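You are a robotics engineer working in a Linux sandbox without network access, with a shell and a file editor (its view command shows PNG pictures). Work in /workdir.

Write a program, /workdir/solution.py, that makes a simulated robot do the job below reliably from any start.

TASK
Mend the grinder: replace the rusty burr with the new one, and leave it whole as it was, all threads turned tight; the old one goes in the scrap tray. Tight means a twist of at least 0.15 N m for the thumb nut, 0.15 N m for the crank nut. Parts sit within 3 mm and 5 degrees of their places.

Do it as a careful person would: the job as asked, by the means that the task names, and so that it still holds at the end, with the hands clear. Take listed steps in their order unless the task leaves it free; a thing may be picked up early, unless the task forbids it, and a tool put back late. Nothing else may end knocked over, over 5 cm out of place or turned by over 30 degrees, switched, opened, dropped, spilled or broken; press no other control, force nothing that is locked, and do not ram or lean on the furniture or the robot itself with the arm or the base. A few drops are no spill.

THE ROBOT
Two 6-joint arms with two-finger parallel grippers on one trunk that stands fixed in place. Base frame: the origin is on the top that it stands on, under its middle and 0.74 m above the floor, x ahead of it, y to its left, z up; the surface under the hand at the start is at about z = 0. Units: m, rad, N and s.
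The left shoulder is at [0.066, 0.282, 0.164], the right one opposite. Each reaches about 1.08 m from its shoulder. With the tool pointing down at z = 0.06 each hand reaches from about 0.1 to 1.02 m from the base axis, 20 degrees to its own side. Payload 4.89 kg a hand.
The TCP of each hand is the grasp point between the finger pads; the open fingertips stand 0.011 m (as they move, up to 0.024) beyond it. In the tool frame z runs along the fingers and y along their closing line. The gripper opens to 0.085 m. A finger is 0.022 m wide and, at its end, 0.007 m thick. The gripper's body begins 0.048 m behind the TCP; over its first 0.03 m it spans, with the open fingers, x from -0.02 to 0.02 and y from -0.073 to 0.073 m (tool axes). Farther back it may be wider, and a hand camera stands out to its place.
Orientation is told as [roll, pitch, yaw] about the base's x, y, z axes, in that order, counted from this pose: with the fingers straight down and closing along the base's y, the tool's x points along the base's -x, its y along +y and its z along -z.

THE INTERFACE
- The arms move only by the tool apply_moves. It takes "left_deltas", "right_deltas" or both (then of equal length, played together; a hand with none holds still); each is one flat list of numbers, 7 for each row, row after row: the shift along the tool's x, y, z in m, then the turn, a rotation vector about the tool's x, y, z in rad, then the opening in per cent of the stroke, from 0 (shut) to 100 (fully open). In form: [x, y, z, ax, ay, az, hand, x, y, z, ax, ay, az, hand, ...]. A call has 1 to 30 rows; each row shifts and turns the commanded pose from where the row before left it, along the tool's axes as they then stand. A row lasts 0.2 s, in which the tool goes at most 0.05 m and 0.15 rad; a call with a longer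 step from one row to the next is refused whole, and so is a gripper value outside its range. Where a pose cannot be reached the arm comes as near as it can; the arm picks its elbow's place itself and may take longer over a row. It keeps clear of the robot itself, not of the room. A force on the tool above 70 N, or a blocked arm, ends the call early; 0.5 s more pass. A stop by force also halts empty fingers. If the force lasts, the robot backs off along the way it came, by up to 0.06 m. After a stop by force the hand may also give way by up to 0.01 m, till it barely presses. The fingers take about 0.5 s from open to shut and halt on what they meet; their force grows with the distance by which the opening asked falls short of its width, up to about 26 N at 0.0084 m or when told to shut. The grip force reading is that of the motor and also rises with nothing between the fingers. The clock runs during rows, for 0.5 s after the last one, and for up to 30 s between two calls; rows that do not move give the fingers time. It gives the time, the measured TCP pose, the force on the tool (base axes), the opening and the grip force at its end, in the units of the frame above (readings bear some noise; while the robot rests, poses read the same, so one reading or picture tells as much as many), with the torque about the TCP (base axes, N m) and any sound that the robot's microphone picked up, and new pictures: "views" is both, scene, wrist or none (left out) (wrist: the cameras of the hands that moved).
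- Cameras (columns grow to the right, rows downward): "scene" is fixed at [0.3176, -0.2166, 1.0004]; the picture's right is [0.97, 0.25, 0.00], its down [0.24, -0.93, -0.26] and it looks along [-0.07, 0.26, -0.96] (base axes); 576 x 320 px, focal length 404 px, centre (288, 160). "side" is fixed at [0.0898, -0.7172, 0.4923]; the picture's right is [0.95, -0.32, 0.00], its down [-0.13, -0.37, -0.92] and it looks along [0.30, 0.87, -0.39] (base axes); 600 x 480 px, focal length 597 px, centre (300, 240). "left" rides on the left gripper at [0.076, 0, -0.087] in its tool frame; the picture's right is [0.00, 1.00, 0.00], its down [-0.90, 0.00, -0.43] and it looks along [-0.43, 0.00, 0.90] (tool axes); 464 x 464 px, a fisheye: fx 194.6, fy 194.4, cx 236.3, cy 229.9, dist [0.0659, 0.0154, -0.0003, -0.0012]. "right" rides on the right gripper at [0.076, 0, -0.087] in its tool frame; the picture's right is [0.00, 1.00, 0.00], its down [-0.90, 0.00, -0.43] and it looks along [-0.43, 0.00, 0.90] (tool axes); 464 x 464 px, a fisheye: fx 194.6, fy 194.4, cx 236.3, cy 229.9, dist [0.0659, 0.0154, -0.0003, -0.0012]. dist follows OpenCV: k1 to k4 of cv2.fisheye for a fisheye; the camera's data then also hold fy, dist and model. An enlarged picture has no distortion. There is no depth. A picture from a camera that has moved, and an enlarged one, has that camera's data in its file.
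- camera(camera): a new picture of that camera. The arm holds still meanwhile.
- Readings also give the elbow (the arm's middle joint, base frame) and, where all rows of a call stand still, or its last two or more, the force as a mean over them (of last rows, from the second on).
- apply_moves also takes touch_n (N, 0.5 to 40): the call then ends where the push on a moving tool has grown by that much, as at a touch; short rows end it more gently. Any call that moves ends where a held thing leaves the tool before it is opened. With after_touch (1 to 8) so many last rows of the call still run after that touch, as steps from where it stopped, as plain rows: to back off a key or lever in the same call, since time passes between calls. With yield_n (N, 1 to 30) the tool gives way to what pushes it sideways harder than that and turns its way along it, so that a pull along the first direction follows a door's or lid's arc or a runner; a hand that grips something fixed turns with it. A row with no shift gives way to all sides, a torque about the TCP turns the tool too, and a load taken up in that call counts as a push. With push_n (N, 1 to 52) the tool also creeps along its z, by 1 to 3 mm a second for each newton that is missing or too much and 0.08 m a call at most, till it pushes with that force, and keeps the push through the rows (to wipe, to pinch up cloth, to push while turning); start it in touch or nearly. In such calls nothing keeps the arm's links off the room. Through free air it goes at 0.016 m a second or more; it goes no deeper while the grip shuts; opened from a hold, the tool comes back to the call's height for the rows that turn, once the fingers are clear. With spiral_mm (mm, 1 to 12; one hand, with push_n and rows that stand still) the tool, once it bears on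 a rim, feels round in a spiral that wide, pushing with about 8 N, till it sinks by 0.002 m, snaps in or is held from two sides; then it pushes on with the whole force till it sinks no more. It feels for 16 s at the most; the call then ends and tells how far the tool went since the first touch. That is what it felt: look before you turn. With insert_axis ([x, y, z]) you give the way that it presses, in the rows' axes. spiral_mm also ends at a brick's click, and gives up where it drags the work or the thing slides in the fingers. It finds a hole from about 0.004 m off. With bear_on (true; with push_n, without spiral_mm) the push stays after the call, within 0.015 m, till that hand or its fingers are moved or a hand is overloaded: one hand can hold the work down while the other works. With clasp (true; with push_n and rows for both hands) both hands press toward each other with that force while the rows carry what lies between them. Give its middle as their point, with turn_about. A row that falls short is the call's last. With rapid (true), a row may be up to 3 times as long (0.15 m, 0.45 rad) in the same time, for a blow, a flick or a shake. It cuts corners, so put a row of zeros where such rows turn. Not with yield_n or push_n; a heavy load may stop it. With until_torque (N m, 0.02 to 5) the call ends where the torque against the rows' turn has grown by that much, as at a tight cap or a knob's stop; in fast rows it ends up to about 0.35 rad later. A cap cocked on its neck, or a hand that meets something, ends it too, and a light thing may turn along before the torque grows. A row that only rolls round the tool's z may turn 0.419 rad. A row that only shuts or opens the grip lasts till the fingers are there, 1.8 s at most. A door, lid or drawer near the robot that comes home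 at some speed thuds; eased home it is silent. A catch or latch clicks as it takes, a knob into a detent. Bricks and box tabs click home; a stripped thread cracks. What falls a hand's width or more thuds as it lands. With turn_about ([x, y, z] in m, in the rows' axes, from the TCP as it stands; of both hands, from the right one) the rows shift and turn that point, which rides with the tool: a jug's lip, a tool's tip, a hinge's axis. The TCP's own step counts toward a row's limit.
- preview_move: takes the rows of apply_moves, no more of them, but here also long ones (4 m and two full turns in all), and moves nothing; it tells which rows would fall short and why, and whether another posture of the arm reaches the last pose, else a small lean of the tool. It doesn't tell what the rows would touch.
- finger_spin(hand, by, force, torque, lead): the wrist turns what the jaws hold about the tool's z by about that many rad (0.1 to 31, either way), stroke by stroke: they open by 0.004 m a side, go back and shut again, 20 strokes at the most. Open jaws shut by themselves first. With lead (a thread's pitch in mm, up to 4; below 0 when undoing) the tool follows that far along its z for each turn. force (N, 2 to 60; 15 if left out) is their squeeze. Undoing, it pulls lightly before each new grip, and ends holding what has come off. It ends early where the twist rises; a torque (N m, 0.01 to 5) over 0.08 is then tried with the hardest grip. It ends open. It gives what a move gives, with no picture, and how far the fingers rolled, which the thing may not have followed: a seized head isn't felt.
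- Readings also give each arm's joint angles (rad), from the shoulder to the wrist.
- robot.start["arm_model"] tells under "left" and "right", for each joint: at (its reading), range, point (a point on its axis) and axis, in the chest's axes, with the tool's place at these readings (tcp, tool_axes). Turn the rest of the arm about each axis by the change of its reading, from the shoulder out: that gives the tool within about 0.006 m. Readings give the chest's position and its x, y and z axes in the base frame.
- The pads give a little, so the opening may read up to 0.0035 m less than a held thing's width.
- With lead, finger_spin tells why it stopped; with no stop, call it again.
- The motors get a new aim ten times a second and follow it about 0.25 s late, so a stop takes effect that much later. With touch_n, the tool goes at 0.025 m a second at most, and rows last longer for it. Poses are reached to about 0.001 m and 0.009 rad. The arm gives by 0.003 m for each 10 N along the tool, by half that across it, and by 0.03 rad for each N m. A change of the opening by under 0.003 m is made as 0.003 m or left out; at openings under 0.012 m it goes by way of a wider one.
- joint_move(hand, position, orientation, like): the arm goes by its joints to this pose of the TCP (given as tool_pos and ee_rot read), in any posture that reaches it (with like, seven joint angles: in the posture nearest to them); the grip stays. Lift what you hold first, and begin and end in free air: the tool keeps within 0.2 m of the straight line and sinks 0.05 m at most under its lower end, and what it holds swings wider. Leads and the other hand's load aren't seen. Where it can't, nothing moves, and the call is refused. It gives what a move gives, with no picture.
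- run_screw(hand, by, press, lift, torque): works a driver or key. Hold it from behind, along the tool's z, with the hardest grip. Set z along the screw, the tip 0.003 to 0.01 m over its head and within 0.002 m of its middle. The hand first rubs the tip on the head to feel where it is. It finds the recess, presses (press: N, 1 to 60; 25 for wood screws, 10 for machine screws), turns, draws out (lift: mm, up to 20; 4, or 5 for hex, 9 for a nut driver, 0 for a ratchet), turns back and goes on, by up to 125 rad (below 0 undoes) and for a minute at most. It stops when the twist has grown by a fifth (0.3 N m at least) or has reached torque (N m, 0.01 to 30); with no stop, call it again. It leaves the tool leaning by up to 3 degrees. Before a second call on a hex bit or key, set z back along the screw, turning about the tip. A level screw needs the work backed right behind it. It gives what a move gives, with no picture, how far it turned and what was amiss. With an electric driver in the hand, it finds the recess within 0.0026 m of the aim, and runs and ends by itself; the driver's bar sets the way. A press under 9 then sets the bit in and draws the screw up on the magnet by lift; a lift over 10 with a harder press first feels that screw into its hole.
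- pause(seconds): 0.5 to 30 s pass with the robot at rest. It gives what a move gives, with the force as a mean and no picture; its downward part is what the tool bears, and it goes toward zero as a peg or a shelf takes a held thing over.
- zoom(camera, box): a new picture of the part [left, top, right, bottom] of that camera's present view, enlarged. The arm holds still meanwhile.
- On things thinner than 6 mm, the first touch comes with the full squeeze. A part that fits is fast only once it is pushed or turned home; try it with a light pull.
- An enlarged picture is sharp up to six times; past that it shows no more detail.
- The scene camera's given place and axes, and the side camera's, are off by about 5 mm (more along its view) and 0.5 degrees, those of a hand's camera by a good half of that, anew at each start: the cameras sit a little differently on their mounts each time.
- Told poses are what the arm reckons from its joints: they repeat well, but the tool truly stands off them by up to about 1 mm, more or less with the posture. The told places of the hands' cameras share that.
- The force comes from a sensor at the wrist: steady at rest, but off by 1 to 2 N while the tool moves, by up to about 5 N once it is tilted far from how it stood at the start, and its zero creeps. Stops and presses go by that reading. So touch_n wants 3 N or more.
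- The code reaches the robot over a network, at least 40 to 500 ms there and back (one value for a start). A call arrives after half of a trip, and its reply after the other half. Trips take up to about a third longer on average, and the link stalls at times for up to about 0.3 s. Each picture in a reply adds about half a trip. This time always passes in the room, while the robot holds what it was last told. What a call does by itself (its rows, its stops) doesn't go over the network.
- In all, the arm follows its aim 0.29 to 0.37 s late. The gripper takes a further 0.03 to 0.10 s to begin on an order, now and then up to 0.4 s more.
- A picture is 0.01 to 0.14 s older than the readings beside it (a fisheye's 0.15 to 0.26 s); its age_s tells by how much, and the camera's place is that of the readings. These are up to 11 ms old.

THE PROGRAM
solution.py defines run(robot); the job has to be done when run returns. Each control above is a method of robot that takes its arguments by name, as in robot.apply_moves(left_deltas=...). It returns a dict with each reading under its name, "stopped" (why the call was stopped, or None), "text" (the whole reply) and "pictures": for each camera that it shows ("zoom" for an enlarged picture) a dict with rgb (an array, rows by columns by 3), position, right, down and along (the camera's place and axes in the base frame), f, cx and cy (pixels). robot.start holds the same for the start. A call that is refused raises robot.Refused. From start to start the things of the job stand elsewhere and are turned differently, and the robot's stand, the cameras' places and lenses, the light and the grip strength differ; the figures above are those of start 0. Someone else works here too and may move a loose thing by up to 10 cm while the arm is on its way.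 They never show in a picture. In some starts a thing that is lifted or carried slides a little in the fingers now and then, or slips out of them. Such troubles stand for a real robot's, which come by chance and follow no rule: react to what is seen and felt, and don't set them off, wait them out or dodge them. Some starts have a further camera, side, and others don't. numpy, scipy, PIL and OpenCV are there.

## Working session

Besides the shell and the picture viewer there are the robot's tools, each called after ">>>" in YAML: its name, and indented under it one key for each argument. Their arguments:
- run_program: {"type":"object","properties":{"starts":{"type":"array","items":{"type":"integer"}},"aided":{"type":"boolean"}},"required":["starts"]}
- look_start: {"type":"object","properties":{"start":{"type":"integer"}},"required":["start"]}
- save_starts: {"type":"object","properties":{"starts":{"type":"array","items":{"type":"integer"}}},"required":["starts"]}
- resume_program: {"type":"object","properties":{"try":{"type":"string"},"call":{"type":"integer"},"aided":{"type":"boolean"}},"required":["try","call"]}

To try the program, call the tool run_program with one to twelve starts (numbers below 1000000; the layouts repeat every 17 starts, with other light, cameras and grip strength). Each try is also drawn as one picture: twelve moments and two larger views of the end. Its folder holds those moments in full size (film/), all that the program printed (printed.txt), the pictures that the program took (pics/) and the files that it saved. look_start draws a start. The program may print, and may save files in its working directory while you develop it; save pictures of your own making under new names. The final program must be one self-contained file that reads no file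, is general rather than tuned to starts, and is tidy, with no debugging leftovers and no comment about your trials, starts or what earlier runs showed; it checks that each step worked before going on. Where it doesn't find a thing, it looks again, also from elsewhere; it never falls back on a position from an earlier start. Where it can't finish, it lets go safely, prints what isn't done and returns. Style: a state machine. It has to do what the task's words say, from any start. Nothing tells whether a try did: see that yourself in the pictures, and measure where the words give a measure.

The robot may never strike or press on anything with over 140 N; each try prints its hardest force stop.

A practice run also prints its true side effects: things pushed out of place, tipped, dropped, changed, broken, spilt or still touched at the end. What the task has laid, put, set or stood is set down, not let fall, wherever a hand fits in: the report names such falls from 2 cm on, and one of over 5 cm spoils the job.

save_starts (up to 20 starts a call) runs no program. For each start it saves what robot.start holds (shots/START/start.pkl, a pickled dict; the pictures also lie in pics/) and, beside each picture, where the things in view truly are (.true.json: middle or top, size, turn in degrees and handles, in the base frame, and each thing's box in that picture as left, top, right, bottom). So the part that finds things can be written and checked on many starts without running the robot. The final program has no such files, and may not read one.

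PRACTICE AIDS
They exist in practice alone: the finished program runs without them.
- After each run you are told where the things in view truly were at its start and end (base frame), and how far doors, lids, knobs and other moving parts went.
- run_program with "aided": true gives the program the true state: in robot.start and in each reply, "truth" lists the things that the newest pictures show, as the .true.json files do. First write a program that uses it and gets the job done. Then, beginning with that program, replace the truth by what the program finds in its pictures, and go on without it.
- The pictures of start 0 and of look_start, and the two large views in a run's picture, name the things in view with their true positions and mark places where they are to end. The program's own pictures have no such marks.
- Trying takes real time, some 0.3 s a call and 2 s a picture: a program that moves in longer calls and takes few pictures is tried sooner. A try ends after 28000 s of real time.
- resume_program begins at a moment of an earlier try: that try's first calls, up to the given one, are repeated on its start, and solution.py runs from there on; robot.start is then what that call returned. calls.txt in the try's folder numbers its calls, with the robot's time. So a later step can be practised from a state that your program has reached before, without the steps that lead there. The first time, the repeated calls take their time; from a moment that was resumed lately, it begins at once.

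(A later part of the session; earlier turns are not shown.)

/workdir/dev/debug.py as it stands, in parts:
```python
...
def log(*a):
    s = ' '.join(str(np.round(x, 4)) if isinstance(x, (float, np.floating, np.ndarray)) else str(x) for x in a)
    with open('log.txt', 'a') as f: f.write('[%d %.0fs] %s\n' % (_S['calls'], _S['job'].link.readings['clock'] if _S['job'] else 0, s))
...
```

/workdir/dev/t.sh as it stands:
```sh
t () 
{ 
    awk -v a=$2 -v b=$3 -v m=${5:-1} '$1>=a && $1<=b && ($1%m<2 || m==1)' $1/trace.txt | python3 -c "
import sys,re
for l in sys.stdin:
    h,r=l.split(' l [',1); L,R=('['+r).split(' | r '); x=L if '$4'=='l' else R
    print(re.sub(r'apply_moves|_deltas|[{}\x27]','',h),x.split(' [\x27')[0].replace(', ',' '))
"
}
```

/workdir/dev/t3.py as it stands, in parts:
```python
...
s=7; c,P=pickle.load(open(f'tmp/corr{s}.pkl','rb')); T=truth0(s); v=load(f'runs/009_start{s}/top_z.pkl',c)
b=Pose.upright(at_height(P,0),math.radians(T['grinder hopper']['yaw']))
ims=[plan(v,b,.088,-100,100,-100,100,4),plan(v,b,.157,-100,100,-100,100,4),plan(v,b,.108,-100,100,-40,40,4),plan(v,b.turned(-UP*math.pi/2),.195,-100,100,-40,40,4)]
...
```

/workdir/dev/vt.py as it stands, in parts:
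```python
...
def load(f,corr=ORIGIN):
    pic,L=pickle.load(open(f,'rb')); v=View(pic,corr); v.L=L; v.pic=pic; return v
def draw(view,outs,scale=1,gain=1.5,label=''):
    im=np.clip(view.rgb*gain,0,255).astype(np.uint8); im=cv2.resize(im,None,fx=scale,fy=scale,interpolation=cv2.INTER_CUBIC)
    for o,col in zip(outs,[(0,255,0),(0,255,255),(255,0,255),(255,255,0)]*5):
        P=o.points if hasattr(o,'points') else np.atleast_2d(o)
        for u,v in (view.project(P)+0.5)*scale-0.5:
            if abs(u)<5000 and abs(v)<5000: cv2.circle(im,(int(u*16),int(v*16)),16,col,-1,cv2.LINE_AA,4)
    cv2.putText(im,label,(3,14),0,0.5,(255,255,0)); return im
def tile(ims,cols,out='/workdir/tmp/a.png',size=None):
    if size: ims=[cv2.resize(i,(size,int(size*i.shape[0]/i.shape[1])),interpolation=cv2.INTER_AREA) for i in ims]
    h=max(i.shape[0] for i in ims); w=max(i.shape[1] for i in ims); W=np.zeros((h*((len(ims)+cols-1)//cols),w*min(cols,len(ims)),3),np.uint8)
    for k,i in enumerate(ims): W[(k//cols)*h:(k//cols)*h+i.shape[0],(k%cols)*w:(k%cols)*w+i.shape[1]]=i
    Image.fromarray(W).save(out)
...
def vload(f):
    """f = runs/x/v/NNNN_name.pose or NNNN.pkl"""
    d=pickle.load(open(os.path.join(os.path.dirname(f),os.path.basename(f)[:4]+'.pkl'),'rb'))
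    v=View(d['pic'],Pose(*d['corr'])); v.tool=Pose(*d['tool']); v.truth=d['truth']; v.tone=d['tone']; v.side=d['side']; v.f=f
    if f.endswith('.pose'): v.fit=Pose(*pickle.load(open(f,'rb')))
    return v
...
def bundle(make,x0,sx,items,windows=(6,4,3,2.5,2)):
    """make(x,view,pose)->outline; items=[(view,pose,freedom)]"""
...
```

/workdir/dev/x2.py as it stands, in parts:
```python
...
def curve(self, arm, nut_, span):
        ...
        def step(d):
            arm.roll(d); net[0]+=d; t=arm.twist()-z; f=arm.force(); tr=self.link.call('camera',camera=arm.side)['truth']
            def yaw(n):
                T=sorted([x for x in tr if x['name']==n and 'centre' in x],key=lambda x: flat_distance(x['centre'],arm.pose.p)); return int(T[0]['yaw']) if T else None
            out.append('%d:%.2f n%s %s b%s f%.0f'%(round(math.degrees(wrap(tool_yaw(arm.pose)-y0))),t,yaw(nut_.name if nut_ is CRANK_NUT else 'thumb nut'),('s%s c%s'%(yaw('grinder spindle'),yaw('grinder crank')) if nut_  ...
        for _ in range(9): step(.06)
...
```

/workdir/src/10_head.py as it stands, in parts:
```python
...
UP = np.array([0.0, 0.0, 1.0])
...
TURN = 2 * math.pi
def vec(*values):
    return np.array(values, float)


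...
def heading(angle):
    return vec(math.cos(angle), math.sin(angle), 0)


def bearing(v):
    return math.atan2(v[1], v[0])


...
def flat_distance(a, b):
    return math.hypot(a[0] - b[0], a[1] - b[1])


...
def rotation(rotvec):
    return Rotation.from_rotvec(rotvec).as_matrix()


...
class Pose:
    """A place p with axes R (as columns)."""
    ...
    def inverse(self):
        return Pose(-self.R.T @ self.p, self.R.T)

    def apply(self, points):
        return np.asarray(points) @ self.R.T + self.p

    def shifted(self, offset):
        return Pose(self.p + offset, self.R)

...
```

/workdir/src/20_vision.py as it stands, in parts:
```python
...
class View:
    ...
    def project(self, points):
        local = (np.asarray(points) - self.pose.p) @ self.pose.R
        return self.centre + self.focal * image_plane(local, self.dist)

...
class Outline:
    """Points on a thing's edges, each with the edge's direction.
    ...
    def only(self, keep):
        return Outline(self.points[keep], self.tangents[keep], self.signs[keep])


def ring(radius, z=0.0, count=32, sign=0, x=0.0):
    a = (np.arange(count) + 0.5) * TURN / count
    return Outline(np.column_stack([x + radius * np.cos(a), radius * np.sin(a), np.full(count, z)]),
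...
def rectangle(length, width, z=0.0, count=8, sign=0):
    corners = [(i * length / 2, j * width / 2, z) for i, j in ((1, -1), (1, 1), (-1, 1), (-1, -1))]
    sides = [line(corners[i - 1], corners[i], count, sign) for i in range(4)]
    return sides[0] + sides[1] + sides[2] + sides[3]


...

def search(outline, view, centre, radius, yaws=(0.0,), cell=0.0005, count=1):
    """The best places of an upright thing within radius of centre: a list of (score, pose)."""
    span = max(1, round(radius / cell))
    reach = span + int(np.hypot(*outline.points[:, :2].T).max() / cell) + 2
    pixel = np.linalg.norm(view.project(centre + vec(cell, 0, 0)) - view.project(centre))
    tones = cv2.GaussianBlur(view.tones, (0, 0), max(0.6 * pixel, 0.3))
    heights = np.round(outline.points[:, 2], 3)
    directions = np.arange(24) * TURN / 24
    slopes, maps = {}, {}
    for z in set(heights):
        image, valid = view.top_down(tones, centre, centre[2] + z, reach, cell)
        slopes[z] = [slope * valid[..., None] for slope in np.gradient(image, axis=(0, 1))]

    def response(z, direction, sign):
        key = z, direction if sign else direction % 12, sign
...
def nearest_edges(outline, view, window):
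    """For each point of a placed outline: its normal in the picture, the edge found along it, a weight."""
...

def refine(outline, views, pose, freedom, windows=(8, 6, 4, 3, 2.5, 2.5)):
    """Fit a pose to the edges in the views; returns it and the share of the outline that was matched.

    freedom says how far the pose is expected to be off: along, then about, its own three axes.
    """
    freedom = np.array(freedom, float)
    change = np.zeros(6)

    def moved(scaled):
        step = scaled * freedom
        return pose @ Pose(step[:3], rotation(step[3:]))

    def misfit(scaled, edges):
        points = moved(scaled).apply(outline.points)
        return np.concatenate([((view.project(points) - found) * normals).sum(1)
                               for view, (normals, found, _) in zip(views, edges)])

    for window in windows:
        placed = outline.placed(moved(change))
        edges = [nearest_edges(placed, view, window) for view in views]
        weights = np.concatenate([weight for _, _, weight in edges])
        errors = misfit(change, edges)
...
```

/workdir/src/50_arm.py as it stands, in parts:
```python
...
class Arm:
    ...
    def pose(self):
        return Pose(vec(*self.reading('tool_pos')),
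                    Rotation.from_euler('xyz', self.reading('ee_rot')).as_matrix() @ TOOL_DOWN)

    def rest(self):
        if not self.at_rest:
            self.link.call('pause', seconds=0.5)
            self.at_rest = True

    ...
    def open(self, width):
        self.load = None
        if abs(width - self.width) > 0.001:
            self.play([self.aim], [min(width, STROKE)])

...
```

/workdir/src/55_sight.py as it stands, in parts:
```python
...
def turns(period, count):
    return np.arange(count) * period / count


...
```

```bash
cd /workdir; for s in 10 12; do grep CURVE runs/019_start$s/log.txt | cut -c1-1500; done; for s in 4 1 5 10 12 14 16; do echo "-- $s"; grep -E "DROP|REAL" runs/019_start$s/log.txt | python3 -c "
import sys,re
for l in sys.stdin:
    m=re.search(r'DROP (.*?) \[(.*?)\] (\{.*\}|UNSEEN) (\[.*\])',l)
    if not m: print(l.strip()); continue
    t=eval(m[3]) if m[3][0]=='{' else {}
    print(m[1],[round(float(x),2) for x in m[2].split()],t.get('centre'),t.get('tilt'),m[4])
"; done
```

```text
[240 262s] CURVE crank nut 3:-0.04 n-52 s-53 c-53 b-91 f0 | 7:-0.04 n-49 s-53 c-53 b-91 f0 | 10:-0.13 n-45 s-53 c-53 b-91 f1 | 13:-0.09 n-42 s-53 c-53 b-91 f0 | 17:-0.06 n-38 s-53 c-53 b-91 f1 | 21:-0.05 n-35 s-53 c-53 b-91 f0 | 24:-0.03 n-31 s-53 c-53 b-91 f0 | 27:-0.02 n-28 s-53 c-53 b-91 f0 | 31:-0.02 n-24 s-53 c-53 b-91 f0 | 28:-0.02 n-28 s-56 c-56 b-91 f1 | 24:0.01 n-31 s-56 c-56 b-91 f1 | 21:-0.01 n-34 s-56 c-56 b-91 f1 | 17:0.00 n-38 s-56 c-56 b-91 f0 | 14:0.03 n-41 s-56 c-56 b-91 f1 | 10:0.07 n-45 s-56 c-56 b-91 f1 | 7:0.10 n-48 s-57 c-57 b-91 f1 | 4:0.13 n-51 s-57 c-57 b-91 f1 | 0:0.17 n-53 s-57 c-57 b-91 f1 | -3:0.18 n-56 s-57 c-57 b-91 f3 | -7:0.20 n-59 s-57 c-57 b-91 f1 | -10:0.22 n-62 s-57 c-57 b-91 f1 | -13:0.25 n-64 s-57 c-57 b-91 f3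 | -17:0.25 n-67 s-58 c-57 b-91 f1 | -20:0.28 n-69 s-58 c-58 b-91 f1 | -24:0.29 n-70 s-58 c-58 b-91 f2 | -27:0.26 n-71 s-58 c-57 b-91 f3 | -31:0.23 n-72 s-58 c-57 b-91 f1 | -34:0.19 n-72 s-58 c-57 b-91 f0 | -37:0.17 n-72 s-57 c-57 b-91 f0 | -41:0.13 n-72 s-57 c-57 b-91 f0 | -45:0.06 n-72 s-57 c-57 b-91 f0 | -41:-0.02 n-69 s-54 c-54 b-91 f1 | -38:-0.07 n-65 s-53 c-53 b-91 f0 | -34:-0.07 n-62 s-53 c-53 b-91 f1 | -31:-0.05 n-58 s-53 c-53 b-91 f0 | -28:-0.05 n-55 s-53 c-53 b-91 f0 | -24:-0.06 n-51 s-53 c-53 b-91 f0 | -21:-0.01 n-48 s-53 c-53 b-91 f0 | -18:-0.11 n-45 s-53 c-53 b-91 f1 | -14:-0.09 n-41 s-53 c-53 b-91 f1 | -10:-0.06 n-38 s-53 c-53 b-91 f0 | -7:-0.03 n-34 s-53 c-53 b-91 f0 | -4:-0.03 n-31 s-53 c-53 b-91 f0 | 0:-0.03 n-27 s-
[453 516s] CURVE first thumb nut 3:0.07 nNone  bNone f1 | 7:-0.04 nNone  bNone f1 | 10:0.00 nNone  bNone f0 | 14:-0.02 nNone  bNone f0 | 17:-0.03 nNone  bNone f0 | 21:-0.02 nNone  bNone f0 | 24:-0.03 nNone  bNone f0 | 28:-0.02 nNone  bNone f4 | 31:-0.03 nNone  bNone f4 | 28:0.02 nNone  bNone f4 | 24:0.00 nNone  bNone f1 | 21:0.01 nNone  bNone f1 | 17:0.00 nNone  bNone f1 | 14:0.01 nNone  bNone f1 | 10:0.00 nNone  bNone f1 | 7:-0.03 nNone  bNone f1 | 3:-0.07 nNone  bNone f1 | 0:-0.10 nNone  bNone f1 | -3:0.06 nNone  bNone f1 | -6:0.16 nNone  bNone f1 | -10:0.03 nNone  bNone f1 | -13:0.14 nNone  bNone f1 | -17:0.11 nNone  bNone f0 | -20:0.20 nNone  bNone f1 | -23:0.19 nNone  bNone f1 | -27:0.21 nNone  bNone f1 | -31:0.16 nNone  bNone f1 | -34:0.18 nNone  bNone f2 | -31:-0.06 nNone  bNone f0 | -27:0.09 nNone  bNone f1 | -24:0.03 nNone  bNone f1 | -21:0.00 nNone  bNone f1 | -17:-0.20 nNone  bNone f0 | -14:-0.05 nNone  bNone f1 | -11:-0.11 nNone  bNone f1 | -7:0.04 nNone  bNone f0 | -3:0.01 nNone  bNone f0 | 0:-0.02 nNone  bNone f3 | 3:-0.07 nNone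  bNone f3 | 7:-0.02 nNone  bNone f0 | 10:-0.01 nNone  bNone f4 | 14:-0.01 nNone  bNone f3
[245 264s] CURVE crank nut 3:-0.04 n-51 s-52 c-52 b-73 f0 | 7:-0.03 n-47 s-52 c-52 b-73 f0 | 10:-0.10 n-44 s-52 c-52 b-73 f0 | 13:-0.07 n-41 s-52 c-52 b-73 f1 | 17:-0.04 n-37 s-52 c-52 b-73 f1 | 20:-0.03 n-34 s-52 c-52 b-73 f1 | 24:0.01 n-30 s-52 c-52 b-73 f1 | 27:0.00 n-27 s-52 c-52 b-73 f1 | 31:-0.02 n-23 s-52 c-52 b-73 f0 | 28:0.00 n-27 s-55 c-55 b-73 f2 | 24:0.00 n-30 s-55 c-56 b-73 f1 | 21:0.01 n-33 s-56 c-56 b-73 f0 | 17:0.02 n-37 s-56 c-56 b-73 f1 | 14:0.04 n-40 s-56 c-56 b-73 f1 | 11:0.08 n-43 s-56 c-56 b-73 f1 | 7:0.11 n-47 s-56 c-56 b-73 f1 | 4:0.13 n-50 s-56 c-56 b-73 f2 | 0:0.19 n-53 s-57 c-56 b-73 f2 | -3:0.21 n-56 s-57 c-56 b-73 f3 | -6:0.21 n-59 s-57 c-57 b-73 f2 | -10:0.25 n-62 s-57 c-57 b-73 f3 | -13:0.28 n-64 s-57 c-57 b-73 f4 | -17:0.32 n-67 s-57 c-57 b-73 f4 | -20:0.32 n-69 s-57 c-57 b-73 f4 | -24:0.33 n-70 s-57 c-57 b-73 f4 | -27:0.26 n-71 s-57 c-56 b-73 f3 | -31:0.26 n-72 s-57 c-57 b-73 f3 | -34:0.23 n-72 s-57 c-56 b-73 f3 | -38:0.19 n-72 s-57 c-56 b-73 f1 | -41:0.15 n-72 s-56 c-56 b-73 f2 | -45:0.08 n-72 s-56 c-56 b-73 f1 | -41:0.00 n-69 s-53 c-53 b-73 f1 | -38:-0.07 n-65 s-53 c-52 b-73 f1 | -35:-0.05 n-62 s-52 c-52 b-73 f0 | -31:-0.05 n-59 s-52 c-52 b-73 f0 | -28:-0.04 n-55 s-52 c-52 b-73 f0 | -25:-0.04 n-52 s-52 c-52 b-73 f0 | -21:-0.04 n-48 s-52 c-52 b-73 f0 | -17:-0.12 n-45 s-52 c-52 b-73 f0 | -14:-0.08 n-41 s-52 c-52 b-73 f1 | -10:-0.04 n-38 s-52 c-52 b-73 f0 | -7:-0.02 n-34 s-52 c-52 b-73 f0 | -4:-0.02 n-31 s-51 c-52 b-73 f1 | 0:-0.02 n-27 s-50 c-
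[461 519s] CURVE first thumb nut 4:0.07 n-69  b-73 f2 | 7:0.01 n-66  b-73 f0 | 10:-0.03 n-63  b-73 f0 | 14:-0.03 n-59  b-73 f1 | 17:0.00 n-56  b-73 f2 | 21:-0.02 n-52  b-73 f5 | 24:-0.03 n-49  b-73 f1 | 28:-0.03 n-45  b-73 f1 | 31:0.01 n-42  b-73 f4 | 28:0.00 n-45  b-73 f5 | 25:-0.03 n-48  b-73 f0 | 21:-0.03 n-52  b-73 f0 | 17:0.01 n-56  b-73 f0 | 14:0.01 n-59  b-73 f0 | 10:0.01 n-63  b-73 f1 | 7:0.02 n-66  b-73 f1 | 4:0.07 n-69  b-73 f1 | 0:-0.08 n-73  b-73 f1 | -3:-0.02 n-76  b-73 f1 | -7:0.15 n-79  b-73 f1 | -10:0.22 n-82  b-73 f2 | -14:0.25 n-85  b-73 f1 | -17:-0.09 n-88  b-73 f1 | -20:-0.10 n-91  b-73 f1 | -24:0.21 n-93  b-73 f1 | -27:0.30 n-95  b-73 f0 | -30:0.22 n-96  b-73 f0 | -34:-0.01 n-96  b-73 f1 | -31:0.17 n-96  b-73 f1 | -27:-0.04 n-96  b-73 f1 | -24:0.13 n-96  b-73 f1 | -21:-0.06 n-95  b-73 f0 | -17:-0.09 n-93  b-73 f0 | -14:0.07 n-90  b-73 f1 | -10:-0.21 n-86  b-73 f0 | -7:0.06 n-83  b-73 f1 | -3:-0.11 n-79  b-73 f0 | 0:-0.13 n-75  b-73 f1 | 4:-0.05 n-72  b-73 f0 | 7:-0.07 n-68  b-73 f1 | 11:-0.01 n-64  b-73 f1 | 14:0.01 n-61  b-73 f1
-- 4
crank nut [0.35, 0.1, 0.25] [0.334, 0.096, 0.007] 0 [281, 282, 285, 288]
crank [0.33, 0.0, 0.19] [0.255, -0.023, 0.012] 91 [315, 316, 319, 322]
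first thumb nut [0.18, 0.24, 0.14] [0.158, 0.213, 0.007] 0 [565, 566, 569, 572]
second thumb nut [0.3, -0.12, 0.08] [0.158, 0.213, 0.007] 0 [709, 710]
hopper [0.18, 0.06, 0.26] [0.176, 0.062, 0.133] 0 [742, 743, 746, 749]
-- 1
crank nut [0.29, 0.05, 0.25] [0.271, 0.034, 0.134] 68 [270, 271, 274, 277]
crank [0.3, 0.11, 0.27] [0.311, 0.056, 0.108] 3 [299, 300, 303, 306]
-- 5
crank nut [0.5, 0.28, 0.04] [0.502, 0.277, 0.007] 0 [284, 285, 288, 291]
crank [0.33, 0.16, 0.27] [0.318, 0.041, 0.054] 78 [320, 321, 324, 327]
first thumb nut [0.2, 0.17, 0.11] [0.199, 0.16, 0.013] 90 [558, 559, 562, 565]
second thumb nut [0.5, 0.11, 0.14] [0.199, 0.16, 0.013] 90 [673, 674, 678, 681]
hopper [0.47, 0.0, 0.06] [0.432, 0.04, 0.038] 75 [713, 714, 717, 720]
rusty burr [0.32, -0.12, 0.29] [0.359, -0.125, 0.019] 0 [750, 751, 754, 757]
-- 10
crank nut [0.31, 0.16, 0.25] None None [272]
crank [0.27, 0.1, 0.27] None None [300]
first thumb nut [0.23, 0.15, 0.14] None None [531]
second thumb nut [0.44, -0.08, 0.14] None None [629]
hopper [0.17, 0.15, 0.23] [0.229, 0.137, 0.042] 67 [661, 662, 665, 668]
rusty burr [0.39, -0.2, 0.21] [0.41, -0.205, 0.02] 106 [701, 702, 705, 708]
new burr [0.36, 0.23, 0.29] [0.058, 0.235, 0.016] 106 [746, 747, 750, 753]
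-- 12
crank nut [0.35, 0.23, 0.15] [0.304, 0.207, 0.007] 0 [276, 277, 280, 283]
crank [0.31, 0.14, 0.27] [0.293, 0.192, 0.02] 3 [306, 307, 310, 313]
first thumb nut [0.1, 0.19, 0.17] [0.077, 0.2, 0.007] 180 [551, 552, 555, 558]
second thumb nut [0.33, 0.07, 0.14] [0.077, 0.2, 0.007] 180 [670, 671]
hopper [0.21, 0.13, 0.26] [0.211, 0.128, 0.133] 0 [704, 705, 708, 711]
-- 14
crank nut [0.2, 0.06, 0.25] [0.183, 0.253, 0.007] 180 [273, 274, 277]
crank [0.17, 0.06, 0.27] [0.272, 0.085, 0.012] 91 [306, 307, 310, 313]
first thumb nut [0.15, 0.17, 0.04] [0.151, 0.175, 0.007] 0 [544, 545, 548, 551]
-- 16
crank nut [0.37, 0.16, 0.25] [0.352, 0.126, 0.134] 63 [276, 277, 280, 283]
crank [0.3, 0.28, 0.08] [0.278, 0.321, 0.012] 91 [311, 312, 315, 318]
first thumb nut [0.27, 0.19, 0.14] [0.312, -0.075, 0.013] 90 [549, 550, 553, 556]
second thumb nut [0.47, 0.0, 0.14] [0.312, -0.075, 0.013] 90 [665, 666, 669, 672]
hopper [0.23, 0.12, 0.23] [0.106, 0.014, 0.038] 75 [699, 700, 703, 706]
rusty burr [0.34, -0.15, 0.1] [0.339, -0.147, 0.019] 0 [739, 740, 743, 746]
new burr [0.36, 0.31, 0.29] [0.208, 0.1, 0.016] 106 [787, 788, 791, 794]
```

```bash
cd /workdir
grep -l -i crack runs/019*/trace.txt; for s in 4 1 5 10 12 14 16; do python3 - <<EOF
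import re
for l in open('runs/019_start$s/log.txt'):
    if 'CURVE' in l:
        st=[re.match(r'\s*(-?\d+):(-?[\d.]+) n(\S+) (?:s(\S+) c\S+)?\s*b(\S+)',x) for x in l.split(' nut ')[1].split('|')]
        t=[float(m[2]) for m in st]; 
        try: ph=[int(m[3])-int(m[4] or m[5]) for m in st]
        except: ph=None
        print($s,l.split('CURVE ')[1][:11],'max',max(t),'phi',ph and (ph[0],min(ph)),[x for x in t[15:28]])
EOF
done; python3 - <<'EOF'
import pickle
print([ (s,pickle.load(open(f'/workdir/shots/{s}/start.pkl','rb')).keys()) for s in (0,)][0][1])
EOF
grep -B3 -A3 "stopped on its way" runs/019_start14/log.txt | head -5 | cut -c1-200; source dev/t.sh; t runs/019_start14 549 553 l; t runs/019_start14 552 553 r;  grep -E "burr m=" runs/019_start5/log.txt | cut -c1-150
```

```text
4 crank nut 4 max 0.24 phi (1, -10) [0.11, 0.14, 0.16, 0.19, 0.17, 0.15, 0.13, 0.08, 0.15, 0.18, 0.22, 0.24, 0.22]
4 first thumb max 0.16 phi (4, -18) [-0.01, 0.06, -0.01, -0.07, 0.15, 0.04, 0.0, 0.13, 0.1, -0.01, 0.04, -0.01, 0.16]
1 crank nut 3 max 0.31 phi (2, -23) [0.12, 0.17, 0.18, 0.2, 0.24, 0.27, 0.28, 0.31, 0.31, 0.29, 0.25, 0.24, 0.21]
5 crank nut 3 max 0.29 phi (1, -13) [0.11, 0.15, 0.19, 0.19, 0.14, 0.15, 0.12, 0.07, 0.17, 0.21, 0.24, 0.27, 0.29]
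5 first thumb max 0.2 phi (3, -22) [-0.03, -0.08, 0.09, 0.07, -0.06, 0.17, -0.02, 0.2, 0.03, 0.01, 0.1, 0.02, 0.19]
10 crank nut 3 max 0.29 phi (1, -15) [0.1, 0.13, 0.17, 0.18, 0.2, 0.22, 0.25, 0.25, 0.28, 0.29, 0.26, 0.23, 0.19]
10 first thumb max 0.21 phi None [-0.03, -0.07, -0.1, 0.06, 0.16, 0.03, 0.14, 0.11, 0.2, 0.19, 0.21, 0.16, 0.18]
12 crank nut 3 max 0.33 phi (1, -16) [0.11, 0.13, 0.19, 0.21, 0.21, 0.25, 0.28, 0.32, 0.32, 0.33, 0.26, 0.26, 0.23]
12 first thumb max 0.3 phi (4, -23) [0.02, 0.07, -0.08, -0.02, 0.15, 0.22, 0.25, -0.09, -0.1, 0.21, 0.3, 0.22, -0.01]
14 crank nut 3 max 0.42 phi (2, -17) [0.11, 0.13, 0.18, 0.2, 0.23, 0.23, 0.23, 0.17, 0.14, 0.15, 0.22, 0.29, 0.33]
14 first thumb max 0.27 phi (3, -26) [0.01, 0.06, -0.13, -0.1, 0.1, 0.02, 0.27, -0.09, -0.01, 0.04, 0.07, 0.22, 0.26]
16 crank nut 4 max 0.24 phi (2, -11) [0.1, 0.1, 0.09, 0.08, 0.03, 0.13, 0.15, 0.16, 0.19, 0.23, 0.24, 0.22, 0.21]
16 first thumb max 0.2 phi (4, -18) [-0.02, 0.04, -0.13, -0.01, -0.03, 0.11, 0.02, 0.12, 0.15, 0.2, 0.18, 0.12, 0.17]
dict_keys(['stopped', 'text', 'clock', 'left_tool_pos', 'left_ee_rot', 'left_wrist_force', 'left_torque', 'left_opening', 'left_finger_force', 'left_joint angles', 'left_elbow', 'right_tool_pos', 'right_ee_rot', 'right_wrist_force', 'right_torque', 'right_opening', 'right_finger_force', 'right_joint angles', 'right_elbow', 'chest position', 'chest axes', 'pictures', 'arm_model'])
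[242 299s] CURVE crank nut 3:-0.03 n-52 s-54 c-54 b-87 f1 | 7:-0.03 n-49 s-54 c-54 b-87 f0 | 10:-0.09 n-46 s-53 c-53 b-87 f1 | 13:-0.07 n-42 s-53 c-54 b-87 f1 | 17:-0.05 n-39 s-53 c-54 b-87 f1 | 21:-0
[262 368s] pull crank nut 7.1301 0.5
[278 399s]    STOP/SOUND  ["left hand out of reach, approached as far as the arm can: row 4 (row 4: the arm would meet the robot's body; short by 0.037 m and 0.0 rad)"]
[278 399s] the left arm was stopped on its way: None
[278 399s] DROP crank nut [0.197  0.058  0.2542] {'name': 'crank nut', 'centre': [0.183, 0.253, 0.007], 'size': [0.027, 0.027, 0.014], 'yaw': 79.0, 'tilt': 180, 'foot_top_z': [0.0, 0.014]} [273, 274, 
549  left: 6 t=757.8 [0.1562 0.1754 0.1143] [0.005 -0.002 -2.838] F[-1.2 0.2 -0.8] T[-0.06 -0.19 0.01] w0.0851 q-2.182
550 pause seconds: 0.5 t=759.0 [0.1562 0.1754 0.1143] [0.005 -0.002 -2.838] F[-0.9 0.0 -0.7] T[-0.03 -0.15 0.02] w0.0851 q-2.18
552  left: 30 t=766.1 [0.4204 -0.3799 0.3998] [0.0 0.0 0.002] F[0.1 0.6 -0.1] T[-0.1 0.02 0.0] w0.0504 q-0.271 []

553  left: 1 t=767.2 [0.4204 -0.3799 0.3998] [0.0 0.0 0.002] F[0.1 0.7 -0.1] T[-0.11 0.03 -0.01] w0.0504 q-0.271 []

[61 102s] new burr m=0.68 [372.  412.1  37. ] yaw 75.0 tilt 0.0  | T [0.371, 0.411, 0.025] -9.0 3
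[767 1072s] new burr m=0.68 [371.7 412.2  37. ] yaw 75.0 tilt 0.0  | T [0.371, 0.411, 0.025] -9.0 3
[770 1076s] new burr m=0.72 [371.4 411.8  34.4] yaw 80.7 tilt 15.1  | T [0.371, 0.411, 0.025] -9.0 3
[773 1079s] new burr m=0.74 [371.1 411.8  29.6] yaw 80.2 tilt 13.8  | T [0.371, 0.411, 0.025] -9.0 3Traceback (most recent call last):
  File "<string>", line 4, in <module>
    h,r=l.split(' l [',1); L,R=('['+r).split(' | r '); x=L if 'l'=='l' else R
    ^^^
ValueError: not enough values to unpack (expected 2, got 1)
```

```bash
cd /workdir && cat > dev/t11.py <<'EOF'
exec(open('/workdir/dev/vt.py').read())
L=[(4,319),(5,324),(1,303),(1,274),(5,562),(12,555),(14,277),(10,750),(10,705),(10,665),(5,717),(16,553)]
tile([draw(vload(f'runs/019_start{s}/v/{k:04d}.pkl'),[],gain=1.3,label=f'{s}/{k}') for s,k in L],4,size=400)
EOF
python3 dev/t11.py
```

```text
(no output)
```

View /workdir/tmp/a.png

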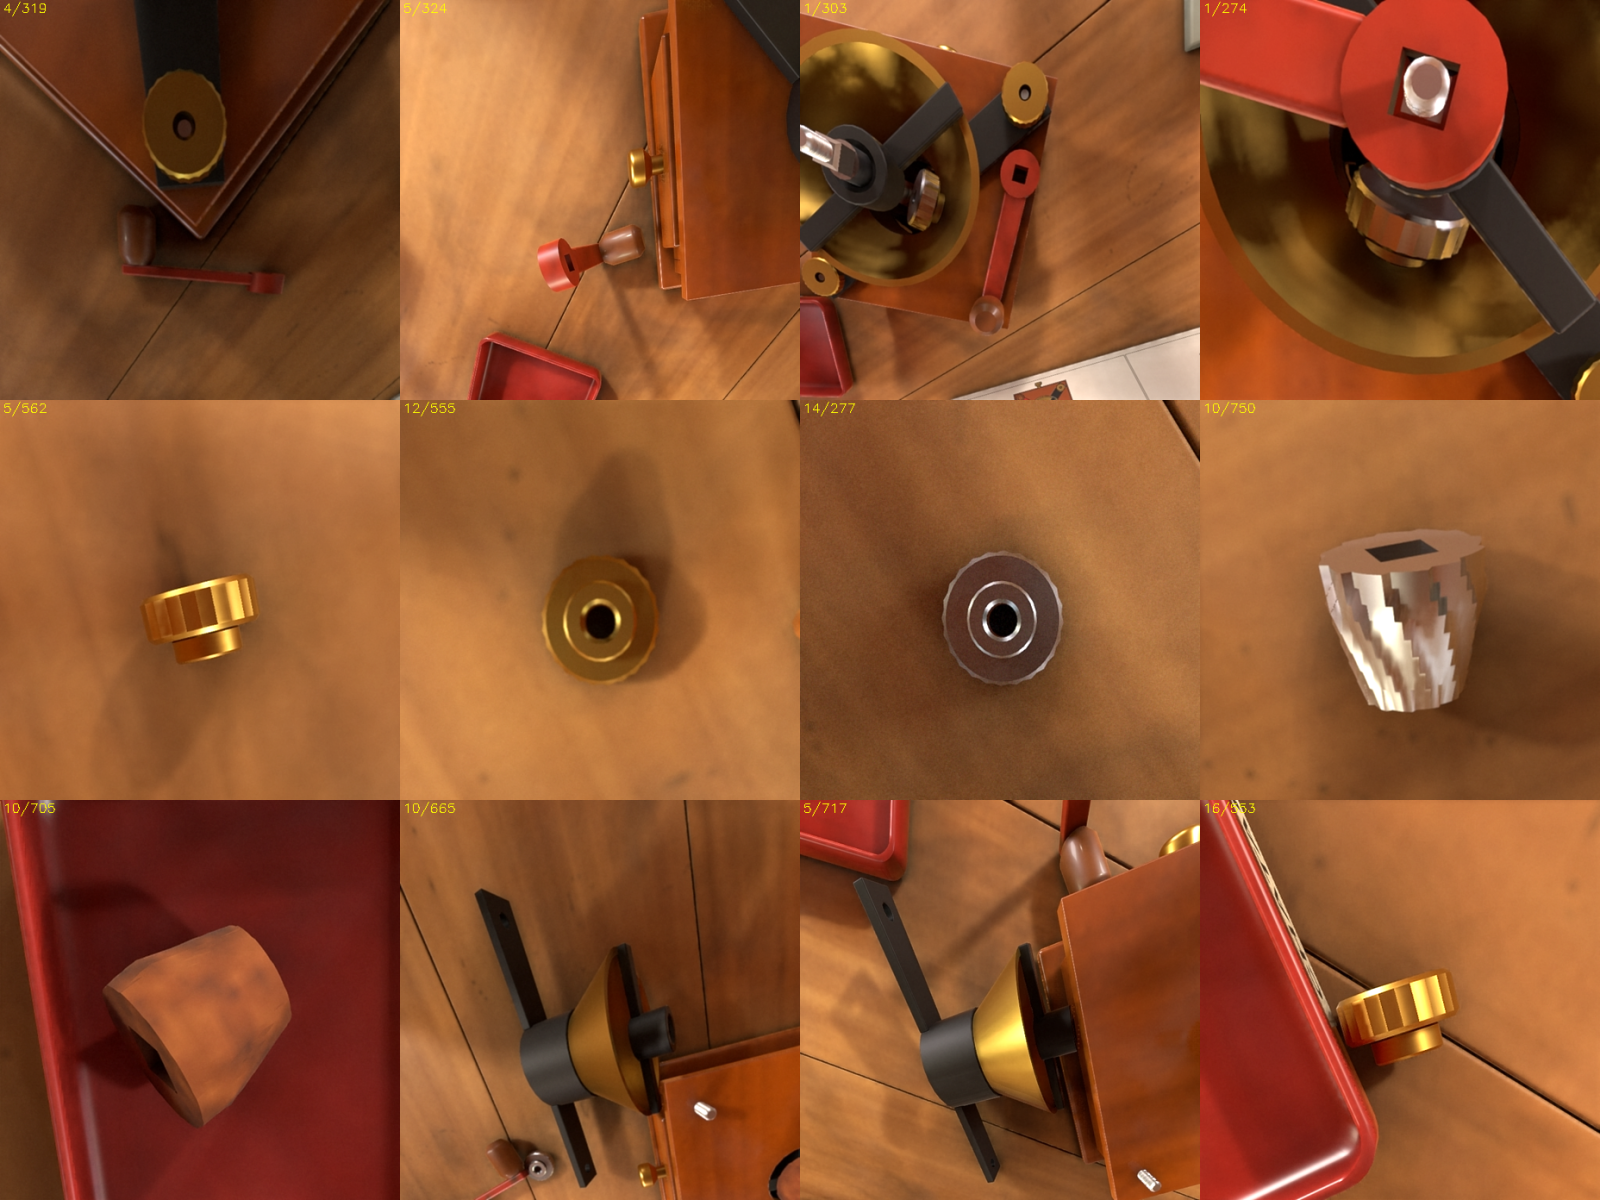

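```bash
cd /workdir
cp -r src src_v1
cat > src/25_solids.py <<'EOF'


# ---------------------------------------------------------------- solid shapes and their visible edges

EDGE_SPACING = 0.002
SIGHT_STEPS = 0.0006 * 1.3 ** np.arange(20)


def edge(a, b, spacing):
    return line(a, b, max(2, round(math.dist(a, b) / spacing)))


def joined(outlines):
    return sum(outlines[1:], outlines[0])


class Turned:
    """A solid of revolution about an upright axis at x; its profile is (z, radius) from the bottom up."""

    def __init__(self, *profile, x=0.0):
        self.z, self.radii = np.array(profile).T
        self.x = x

    def holds(self, points):
        radius = np.interp(points[..., 2], self.z, self.radii) - 0.0002
        return ((np.hypot(points[..., 0] - self.x, points[..., 1]) < radius)
                & (points[..., 2] > self.z[0] + 0.0001) & (points[..., 2] < self.z[-1] - 0.0001))

    def edges(self, eye, spacing):
        edges = [ring(radius, z, round(TURN * radius / spacing), x=self.x) for z, radius in zip(self.z, self.radii)]
        axis = vec(self.x, 0, 0)
        for z, top, radius, top_radius in zip(self.z, self.z[1:], self.radii, self.radii[1:]):
            reach = (radius + (top_radius - radius) * (eye[2] - z) / (top - z)) / flat_distance(eye, axis)
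            if abs(reach) < 1 and top - z > 0.002:
                for side in (1, -1):
                    out = heading(bearing(eye - axis) + side * math.acos(reach))
                    edges.append(edge(axis + radius * out + UP * z, axis + top_radius * out + UP * top, spacing))
        return joined(edges)


class Block:
    def __init__(self, low, high):
        self.low, self.high = vec(*low), vec(*high)

    def holds(self, points):
        return ((points > self.low + 0.0002) & (points < self.high - 0.0002)).all(-1)

    def edges(self, eye, spacing):
        corners = itertools.product(*zip(self.low, self.high))
        return joined([edge(a, b, spacing) for a, b in itertools.combinations(corners, 2)
                       if np.count_nonzero(np.subtract(a, b)) == 1])


class Shape:
    """Solids, and the edges of the holes in their faces."""

    def __init__(self, solids, holes, spacing=EDGE_SPACING):
        self.solids, self.holes, self.spacing = solids, holes, spacing

    def seen_from(self, eye):
        """The edges that an eye at that point sees."""
        outline = joined([self.holes] + [solid.edges(eye, self.spacing) for solid in self.solids])
        toward = eye - outline.points
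        toward /= np.linalg.norm(toward, axis=1, keepdims=True)
        rays = outline.points[:, None] + SIGHT_STEPS[:, None] * toward[:, None]
        hidden = np.any([solid.holds(rays).any(1) for solid in self.solids], axis=0)
        return outline.only(~hidden & (np.abs((toward * outline.tangents).sum(1)) < 0.9))
EOF
python3 - <<'EOF'
p='src/20_vision.py'; s=open(p).read()
s=s.replace("""        return Outline(self.points[keep], self.tangents[keep], self.signs[keep])
""","""        return Outline(self.points[keep], self.tangents[keep], self.signs[keep])

    def seen_from(self, eye):
        return self
""")
s=s.replace("def refine(outline, views, pose, freedom,","def refine(shape, views, pose, freedom,")
s=s.replace("""        points = moved(scaled).apply(outline.points)
        return np.concatenate([((view.project(points) - found) * normals).sum(1)
                               for view, (normals, found, _) in zip(views, edges)])

    for window in windows:
        placed = outline.placed(moved(change))
        edges = [nearest_edges(placed, view, window) for view in views]
""","""        trial = moved(scaled)
        return np.concatenate([((view.project(trial.apply(outline.points)) - found) * normals).sum(1)
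                               for view, outline, (normals, found, _) in zip(views, outlines, edges)])

    outlines = [shape.seen_from(pose.inverse().apply(view.pose.p)) for view in views]
    for window in windows:
        edges = [nearest_edges(outline.placed(moved(change)), view, window) for view, outline in zip(views, outlines)]
""")
s=s.replace("def search(outline, view, centre, radius, yaws=(0.0,), cell=0.0005, count=1):","def search(outline, view, centre, radius, yaws=(0.0,), cell=0.0005, count=1, layer=0.001):")
s=s.replace("heights = np.round(outline.points[:, 2], 3)","heights = np.round(outline.points[:, 2] / layer) * layer")
open(p,'w').write(s)
EOF
cat > dev/t12.py <<'EOF'
exec(open('/workdir/dev/vt.py').read())
FLIP=Pose(vec(0,0,0),rotation(vec(math.pi,0,0)))
def nut_s(x):
    r,c,h,b=x; return Shape([Turned((-.014,b),(-h,b)),Turned((-h,r-c),(-h+c,r),(-c,r),(0,r-c))],ring(.0033,0,12)+ring(.0033,-.014,12))
def burr_s(x):
    r,h,t,q=x; sq=rectangle(q,q,count=6,sign=1); return Shape([Turned((-.03,r),(-h,r),(0,t))],sq+sq.placed(FLIP.shifted(-UP*.03)))
def crank_s(x):
    lo,hi,e,kr,kt,c=x; sq=rectangle(.0086,.0086,count=4); return Shape([Turned((-.012,.012),(0,.012)),Block((0.005,-.007,lo),(e,.007,hi)),Turned((hi,kr-c),(hi+c,kr),(kt-c,kr),(kt,kr-c),x=.085)],sq+sq.placed(FLIP.shifted(-UP*.012)),.003)
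def hop_s(x):
    cr,ch,bw,bl=x; return Shape([Block((-bl,-bw,0),(bl,bw,.006)),Turned((0,cr),(ch,cr),(.07,.0458)),Block((-.0463,-.0051,.07),(.0463,.0051,.074)),Turned((.07,.0118),(.09,.0118))],ring(.0423,.07,60)+ring(.00625,.09,12),.004)
def find(S,vs,c,mid,tilts,cell,rad):
    best=[]
    for tl in tilts:
        R=rotation(vec(math.radians(tl),0,0)); rest=Pose(-R@mid,R)
        o=S.seen_from(rest.inverse().apply(vec(1e-3,0,.2))).placed(rest)
        for sc,p in search(o,vs[0],c,rad,turns(TURN,48),cell,2,0.005):
            q,m=refine(S,vs,p@rest,(.003,.003,.003,.15,.15,.15),(14,12,10,8,6,4,3,2.5)); best.append((m,sc,q))
    return max(best,key=lambda b:b[0])
def items(L,S,mid,cell,rad):
    I=[]
    for s,ks,name,tilts in L:
        vs=[vload(f'runs/019_start{s}/v/{k:04d}.pkl') for k in ks]; T=min((t for t in vs[0].truth if t['name']==name and 'centre' in t),key=lambda t: flat_distance(t['centre'],vs[0].pose.p))
        m,sc,q=find(S,vs,vec(*T['centre']),mid,tilts,cell,rad); print(s,ks,name,'m %.2f sc %.2f tilt %.0f'%(m,sc,math.degrees(q.tilt)),T['tilt'],((q.apply(mid)-T['centre'])*1000).round(1))
        I+=[(v,q,[.0007,.0007,.0007,.03,.03,.03]) for v in vs]
    return I
ims=[]
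def go(mk,x0,sx,L,mid,cell,rad):
    S=mk(x0); I=items(L,S,vec(*mid),cell,rad); cache={}
    def make(x,v,p):
        Sx=mk(x); eye=p.inverse().apply(v.pose.p)
        # fixed sampling: scale trick via per-solid edges with the nominal counts
        return fixed(Sx,S,eye)
    x,o=bundle(make,x0,sx,I,(5,4,3,2.5,2))
    ims.extend(draw(i[0],[k[0]],gain=1.3) for i,k in list(zip(I,o))[::2][:4])
_ring,_line=ring,line
def fixed(Sx,S,eye):
    global ring,line
    rec=[]
    def r1(radius,z=0.,count=32,sign=0,x=0.): rec.append(count); return _ring(radius,z,count,sign,x)
    def l1(a,b,count=8,sign=0): rec.append(count); return _line(a,b,count,sign)
    ring,line=r1,l1; o=joined([S.holes]+[s.edges(eye,S.spacing) for s in S.solids])
    it=iter(list(rec)); ring=lambda radius,z=0.,count=32,sign=0,x=0.: _ring(radius,z,next(it),sign,x); line=lambda a,b,count=8,sign=0: _line(a,b,next(it),sign)
    ox=joined([Sx.holes]+[s.edges(eye,S.spacing) for s in Sx.solids]); ring,line=_ring,_line
    vis={tuple(p) for p in S.seen_from(eye).points}; return ox.only(np.array([tuple(p) in vis for p in o.points]))
go(nut_s,[.0124,.001,.009,.007],[.001,.0003,.001,.001],[(5,(562,565),'thumb nut',[90]),(16,(553,556),'thumb nut',[90]),(12,(555,558),'thumb nut',[180]),(4,(569,572),'thumb nut',[0])],(0,0,-.007),.0005,.006)
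go(nut_s,[.0135,.001,.009,.007],[.001,.0003,.001,.001],[(14,(277,),'crank nut',[180]),(4,(285,288),'crank nut',[0]),(12,(280,283),'crank nut',[0])],(0,0,-.007),.0005,.006)
go(burr_s,[.018,.021,.012,.013],[.001,.002,.001,.001],[(10,(750,753),'burr',[106]),(16,(791,794),'burr',[106]),(10,(705,708),'rusty burr',[106]),(16,(743,746),'rusty burr',[0])],(0,0,-.015),.0007,.008)
go(crank_s,[-.009,-.003,.09,.011,.032,.003],[.001,.001,.003,.001,.002,.0005],[(4,(319,322),'grinder crank',[91,-91]),(14,(310,313),'grinder crank',[91,-91]),(16,(315,318),'grinder crank',[91,-91]),(12,(310,313),'grinder crank',[0])],(.042,0,.01),.001,.012)
go(hop_s,[.025,.035,.012,.094],[.001,.003,.001,.001],[(10,(665,668),'grinder hopper',[70]),(5,(717,720),'grinder hopper',[75]),(16,(703,706),'grinder hopper',[75])],(0,0,.045),.0015,.015)
tile(ims,6,size=300)
EOF
time python3 dev/t12.py
```

```text
5 (562, 565) thumb nut m 0.87 sc 0.65 tilt 90 90 [-0.2 -0.1 -0.9]
16 (553, 556) thumb nut m 0.88 sc 0.69 tilt 90 90 [ 0.1 -0.4  0. ]
12 (555, 558) thumb nut m 0.74 sc 0.64 tilt 179 180 [ 0.1 -0.1  0.2]
4 (569, 572) thumb nut m 0.79 sc 0.66 tilt 0 0 [-0.8  0.3 -0.1]
x mm [12.41  0.98  9.04  6.94] 
sd   [0.04 0.04 0.06 0.06] match 0.83
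14 (277,) crank nut m 0.96 sc 0.72 tilt 180 180 [-0.3 -0.3 -0.9]
4 (285, 288) crank nut m 0.71 sc 0.71 tilt 2 0 [ 0.1 -0.4 -0.1]
12 (280, 283) crank nut m 0.66 sc 0.72 tilt 1 0 [0.6 0.2 0.9]
x mm [13.37  0.9   8.86  6.98] 
sd   [0.04 0.05 0.4  0.07] match 0.86
10 (750, 753) burr m 0.53 sc 0.52 tilt 105 106 [ 0.4  0.  -0.3]
16 (791, 794) burr m 0.71 sc 0.57 tilt 105 106 [-0.  -0.2  0.1]
10 (705, 708) rusty burr m 0.69 sc 0.59 tilt 106 106 [ 0.4 -0.  -1.1]
16 (743, 746) rusty burr m 0.55 sc 0.76 tilt 0 0 [0.  0.5 0.9]
x mm [17.75 20.93 11.83 12.64] 
sd   [0.05 0.09 0.05 0.1 ] match 0.72
4 (319, 322) grinder crank m 0.59 sc 0.50 tilt 93 91 [-0.4  1.2 -3.2]
14 (310, 313) grinder crank m 0.54 sc 0.54 tilt 86 91 [ 2.4 -2.  -2.1]
16 (315, 318) grinder crank m 0.69 sc 0.54 tilt 92 91 [0.6 1.  0.9]
12 (310, 313) grinder crank m 0.72 sc 0.63 tilt 5 3 [ 1.1 -0.8 -1.4]
x mm [-7.23 -2.13 91.29 10.57 33.01  3.47] 
sd   [0.19 0.18 0.56 0.13 0.33 0.18] match 0.75
10 (665, 668) grinder hopper m 0.70 sc 0.66 tilt 67 67 [-0.8  0.6 -1.5]
5 (717, 720) grinder hopper m 0.69 sc 0.58 tilt 75 75 [-0.  -0.5 -0.8]
16 (703, 706) grinder hopper m 0.71 sc 0.64 tilt 75 75 [ 0.2 -0.7  1.2]
x mm [26.67 36.92 11.55 93.87] 
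sd   [0.12 0.16 0.1  0.16] match 0.76
real	0m21.702s
user	0m23.801s
sys	0m0.096s
```

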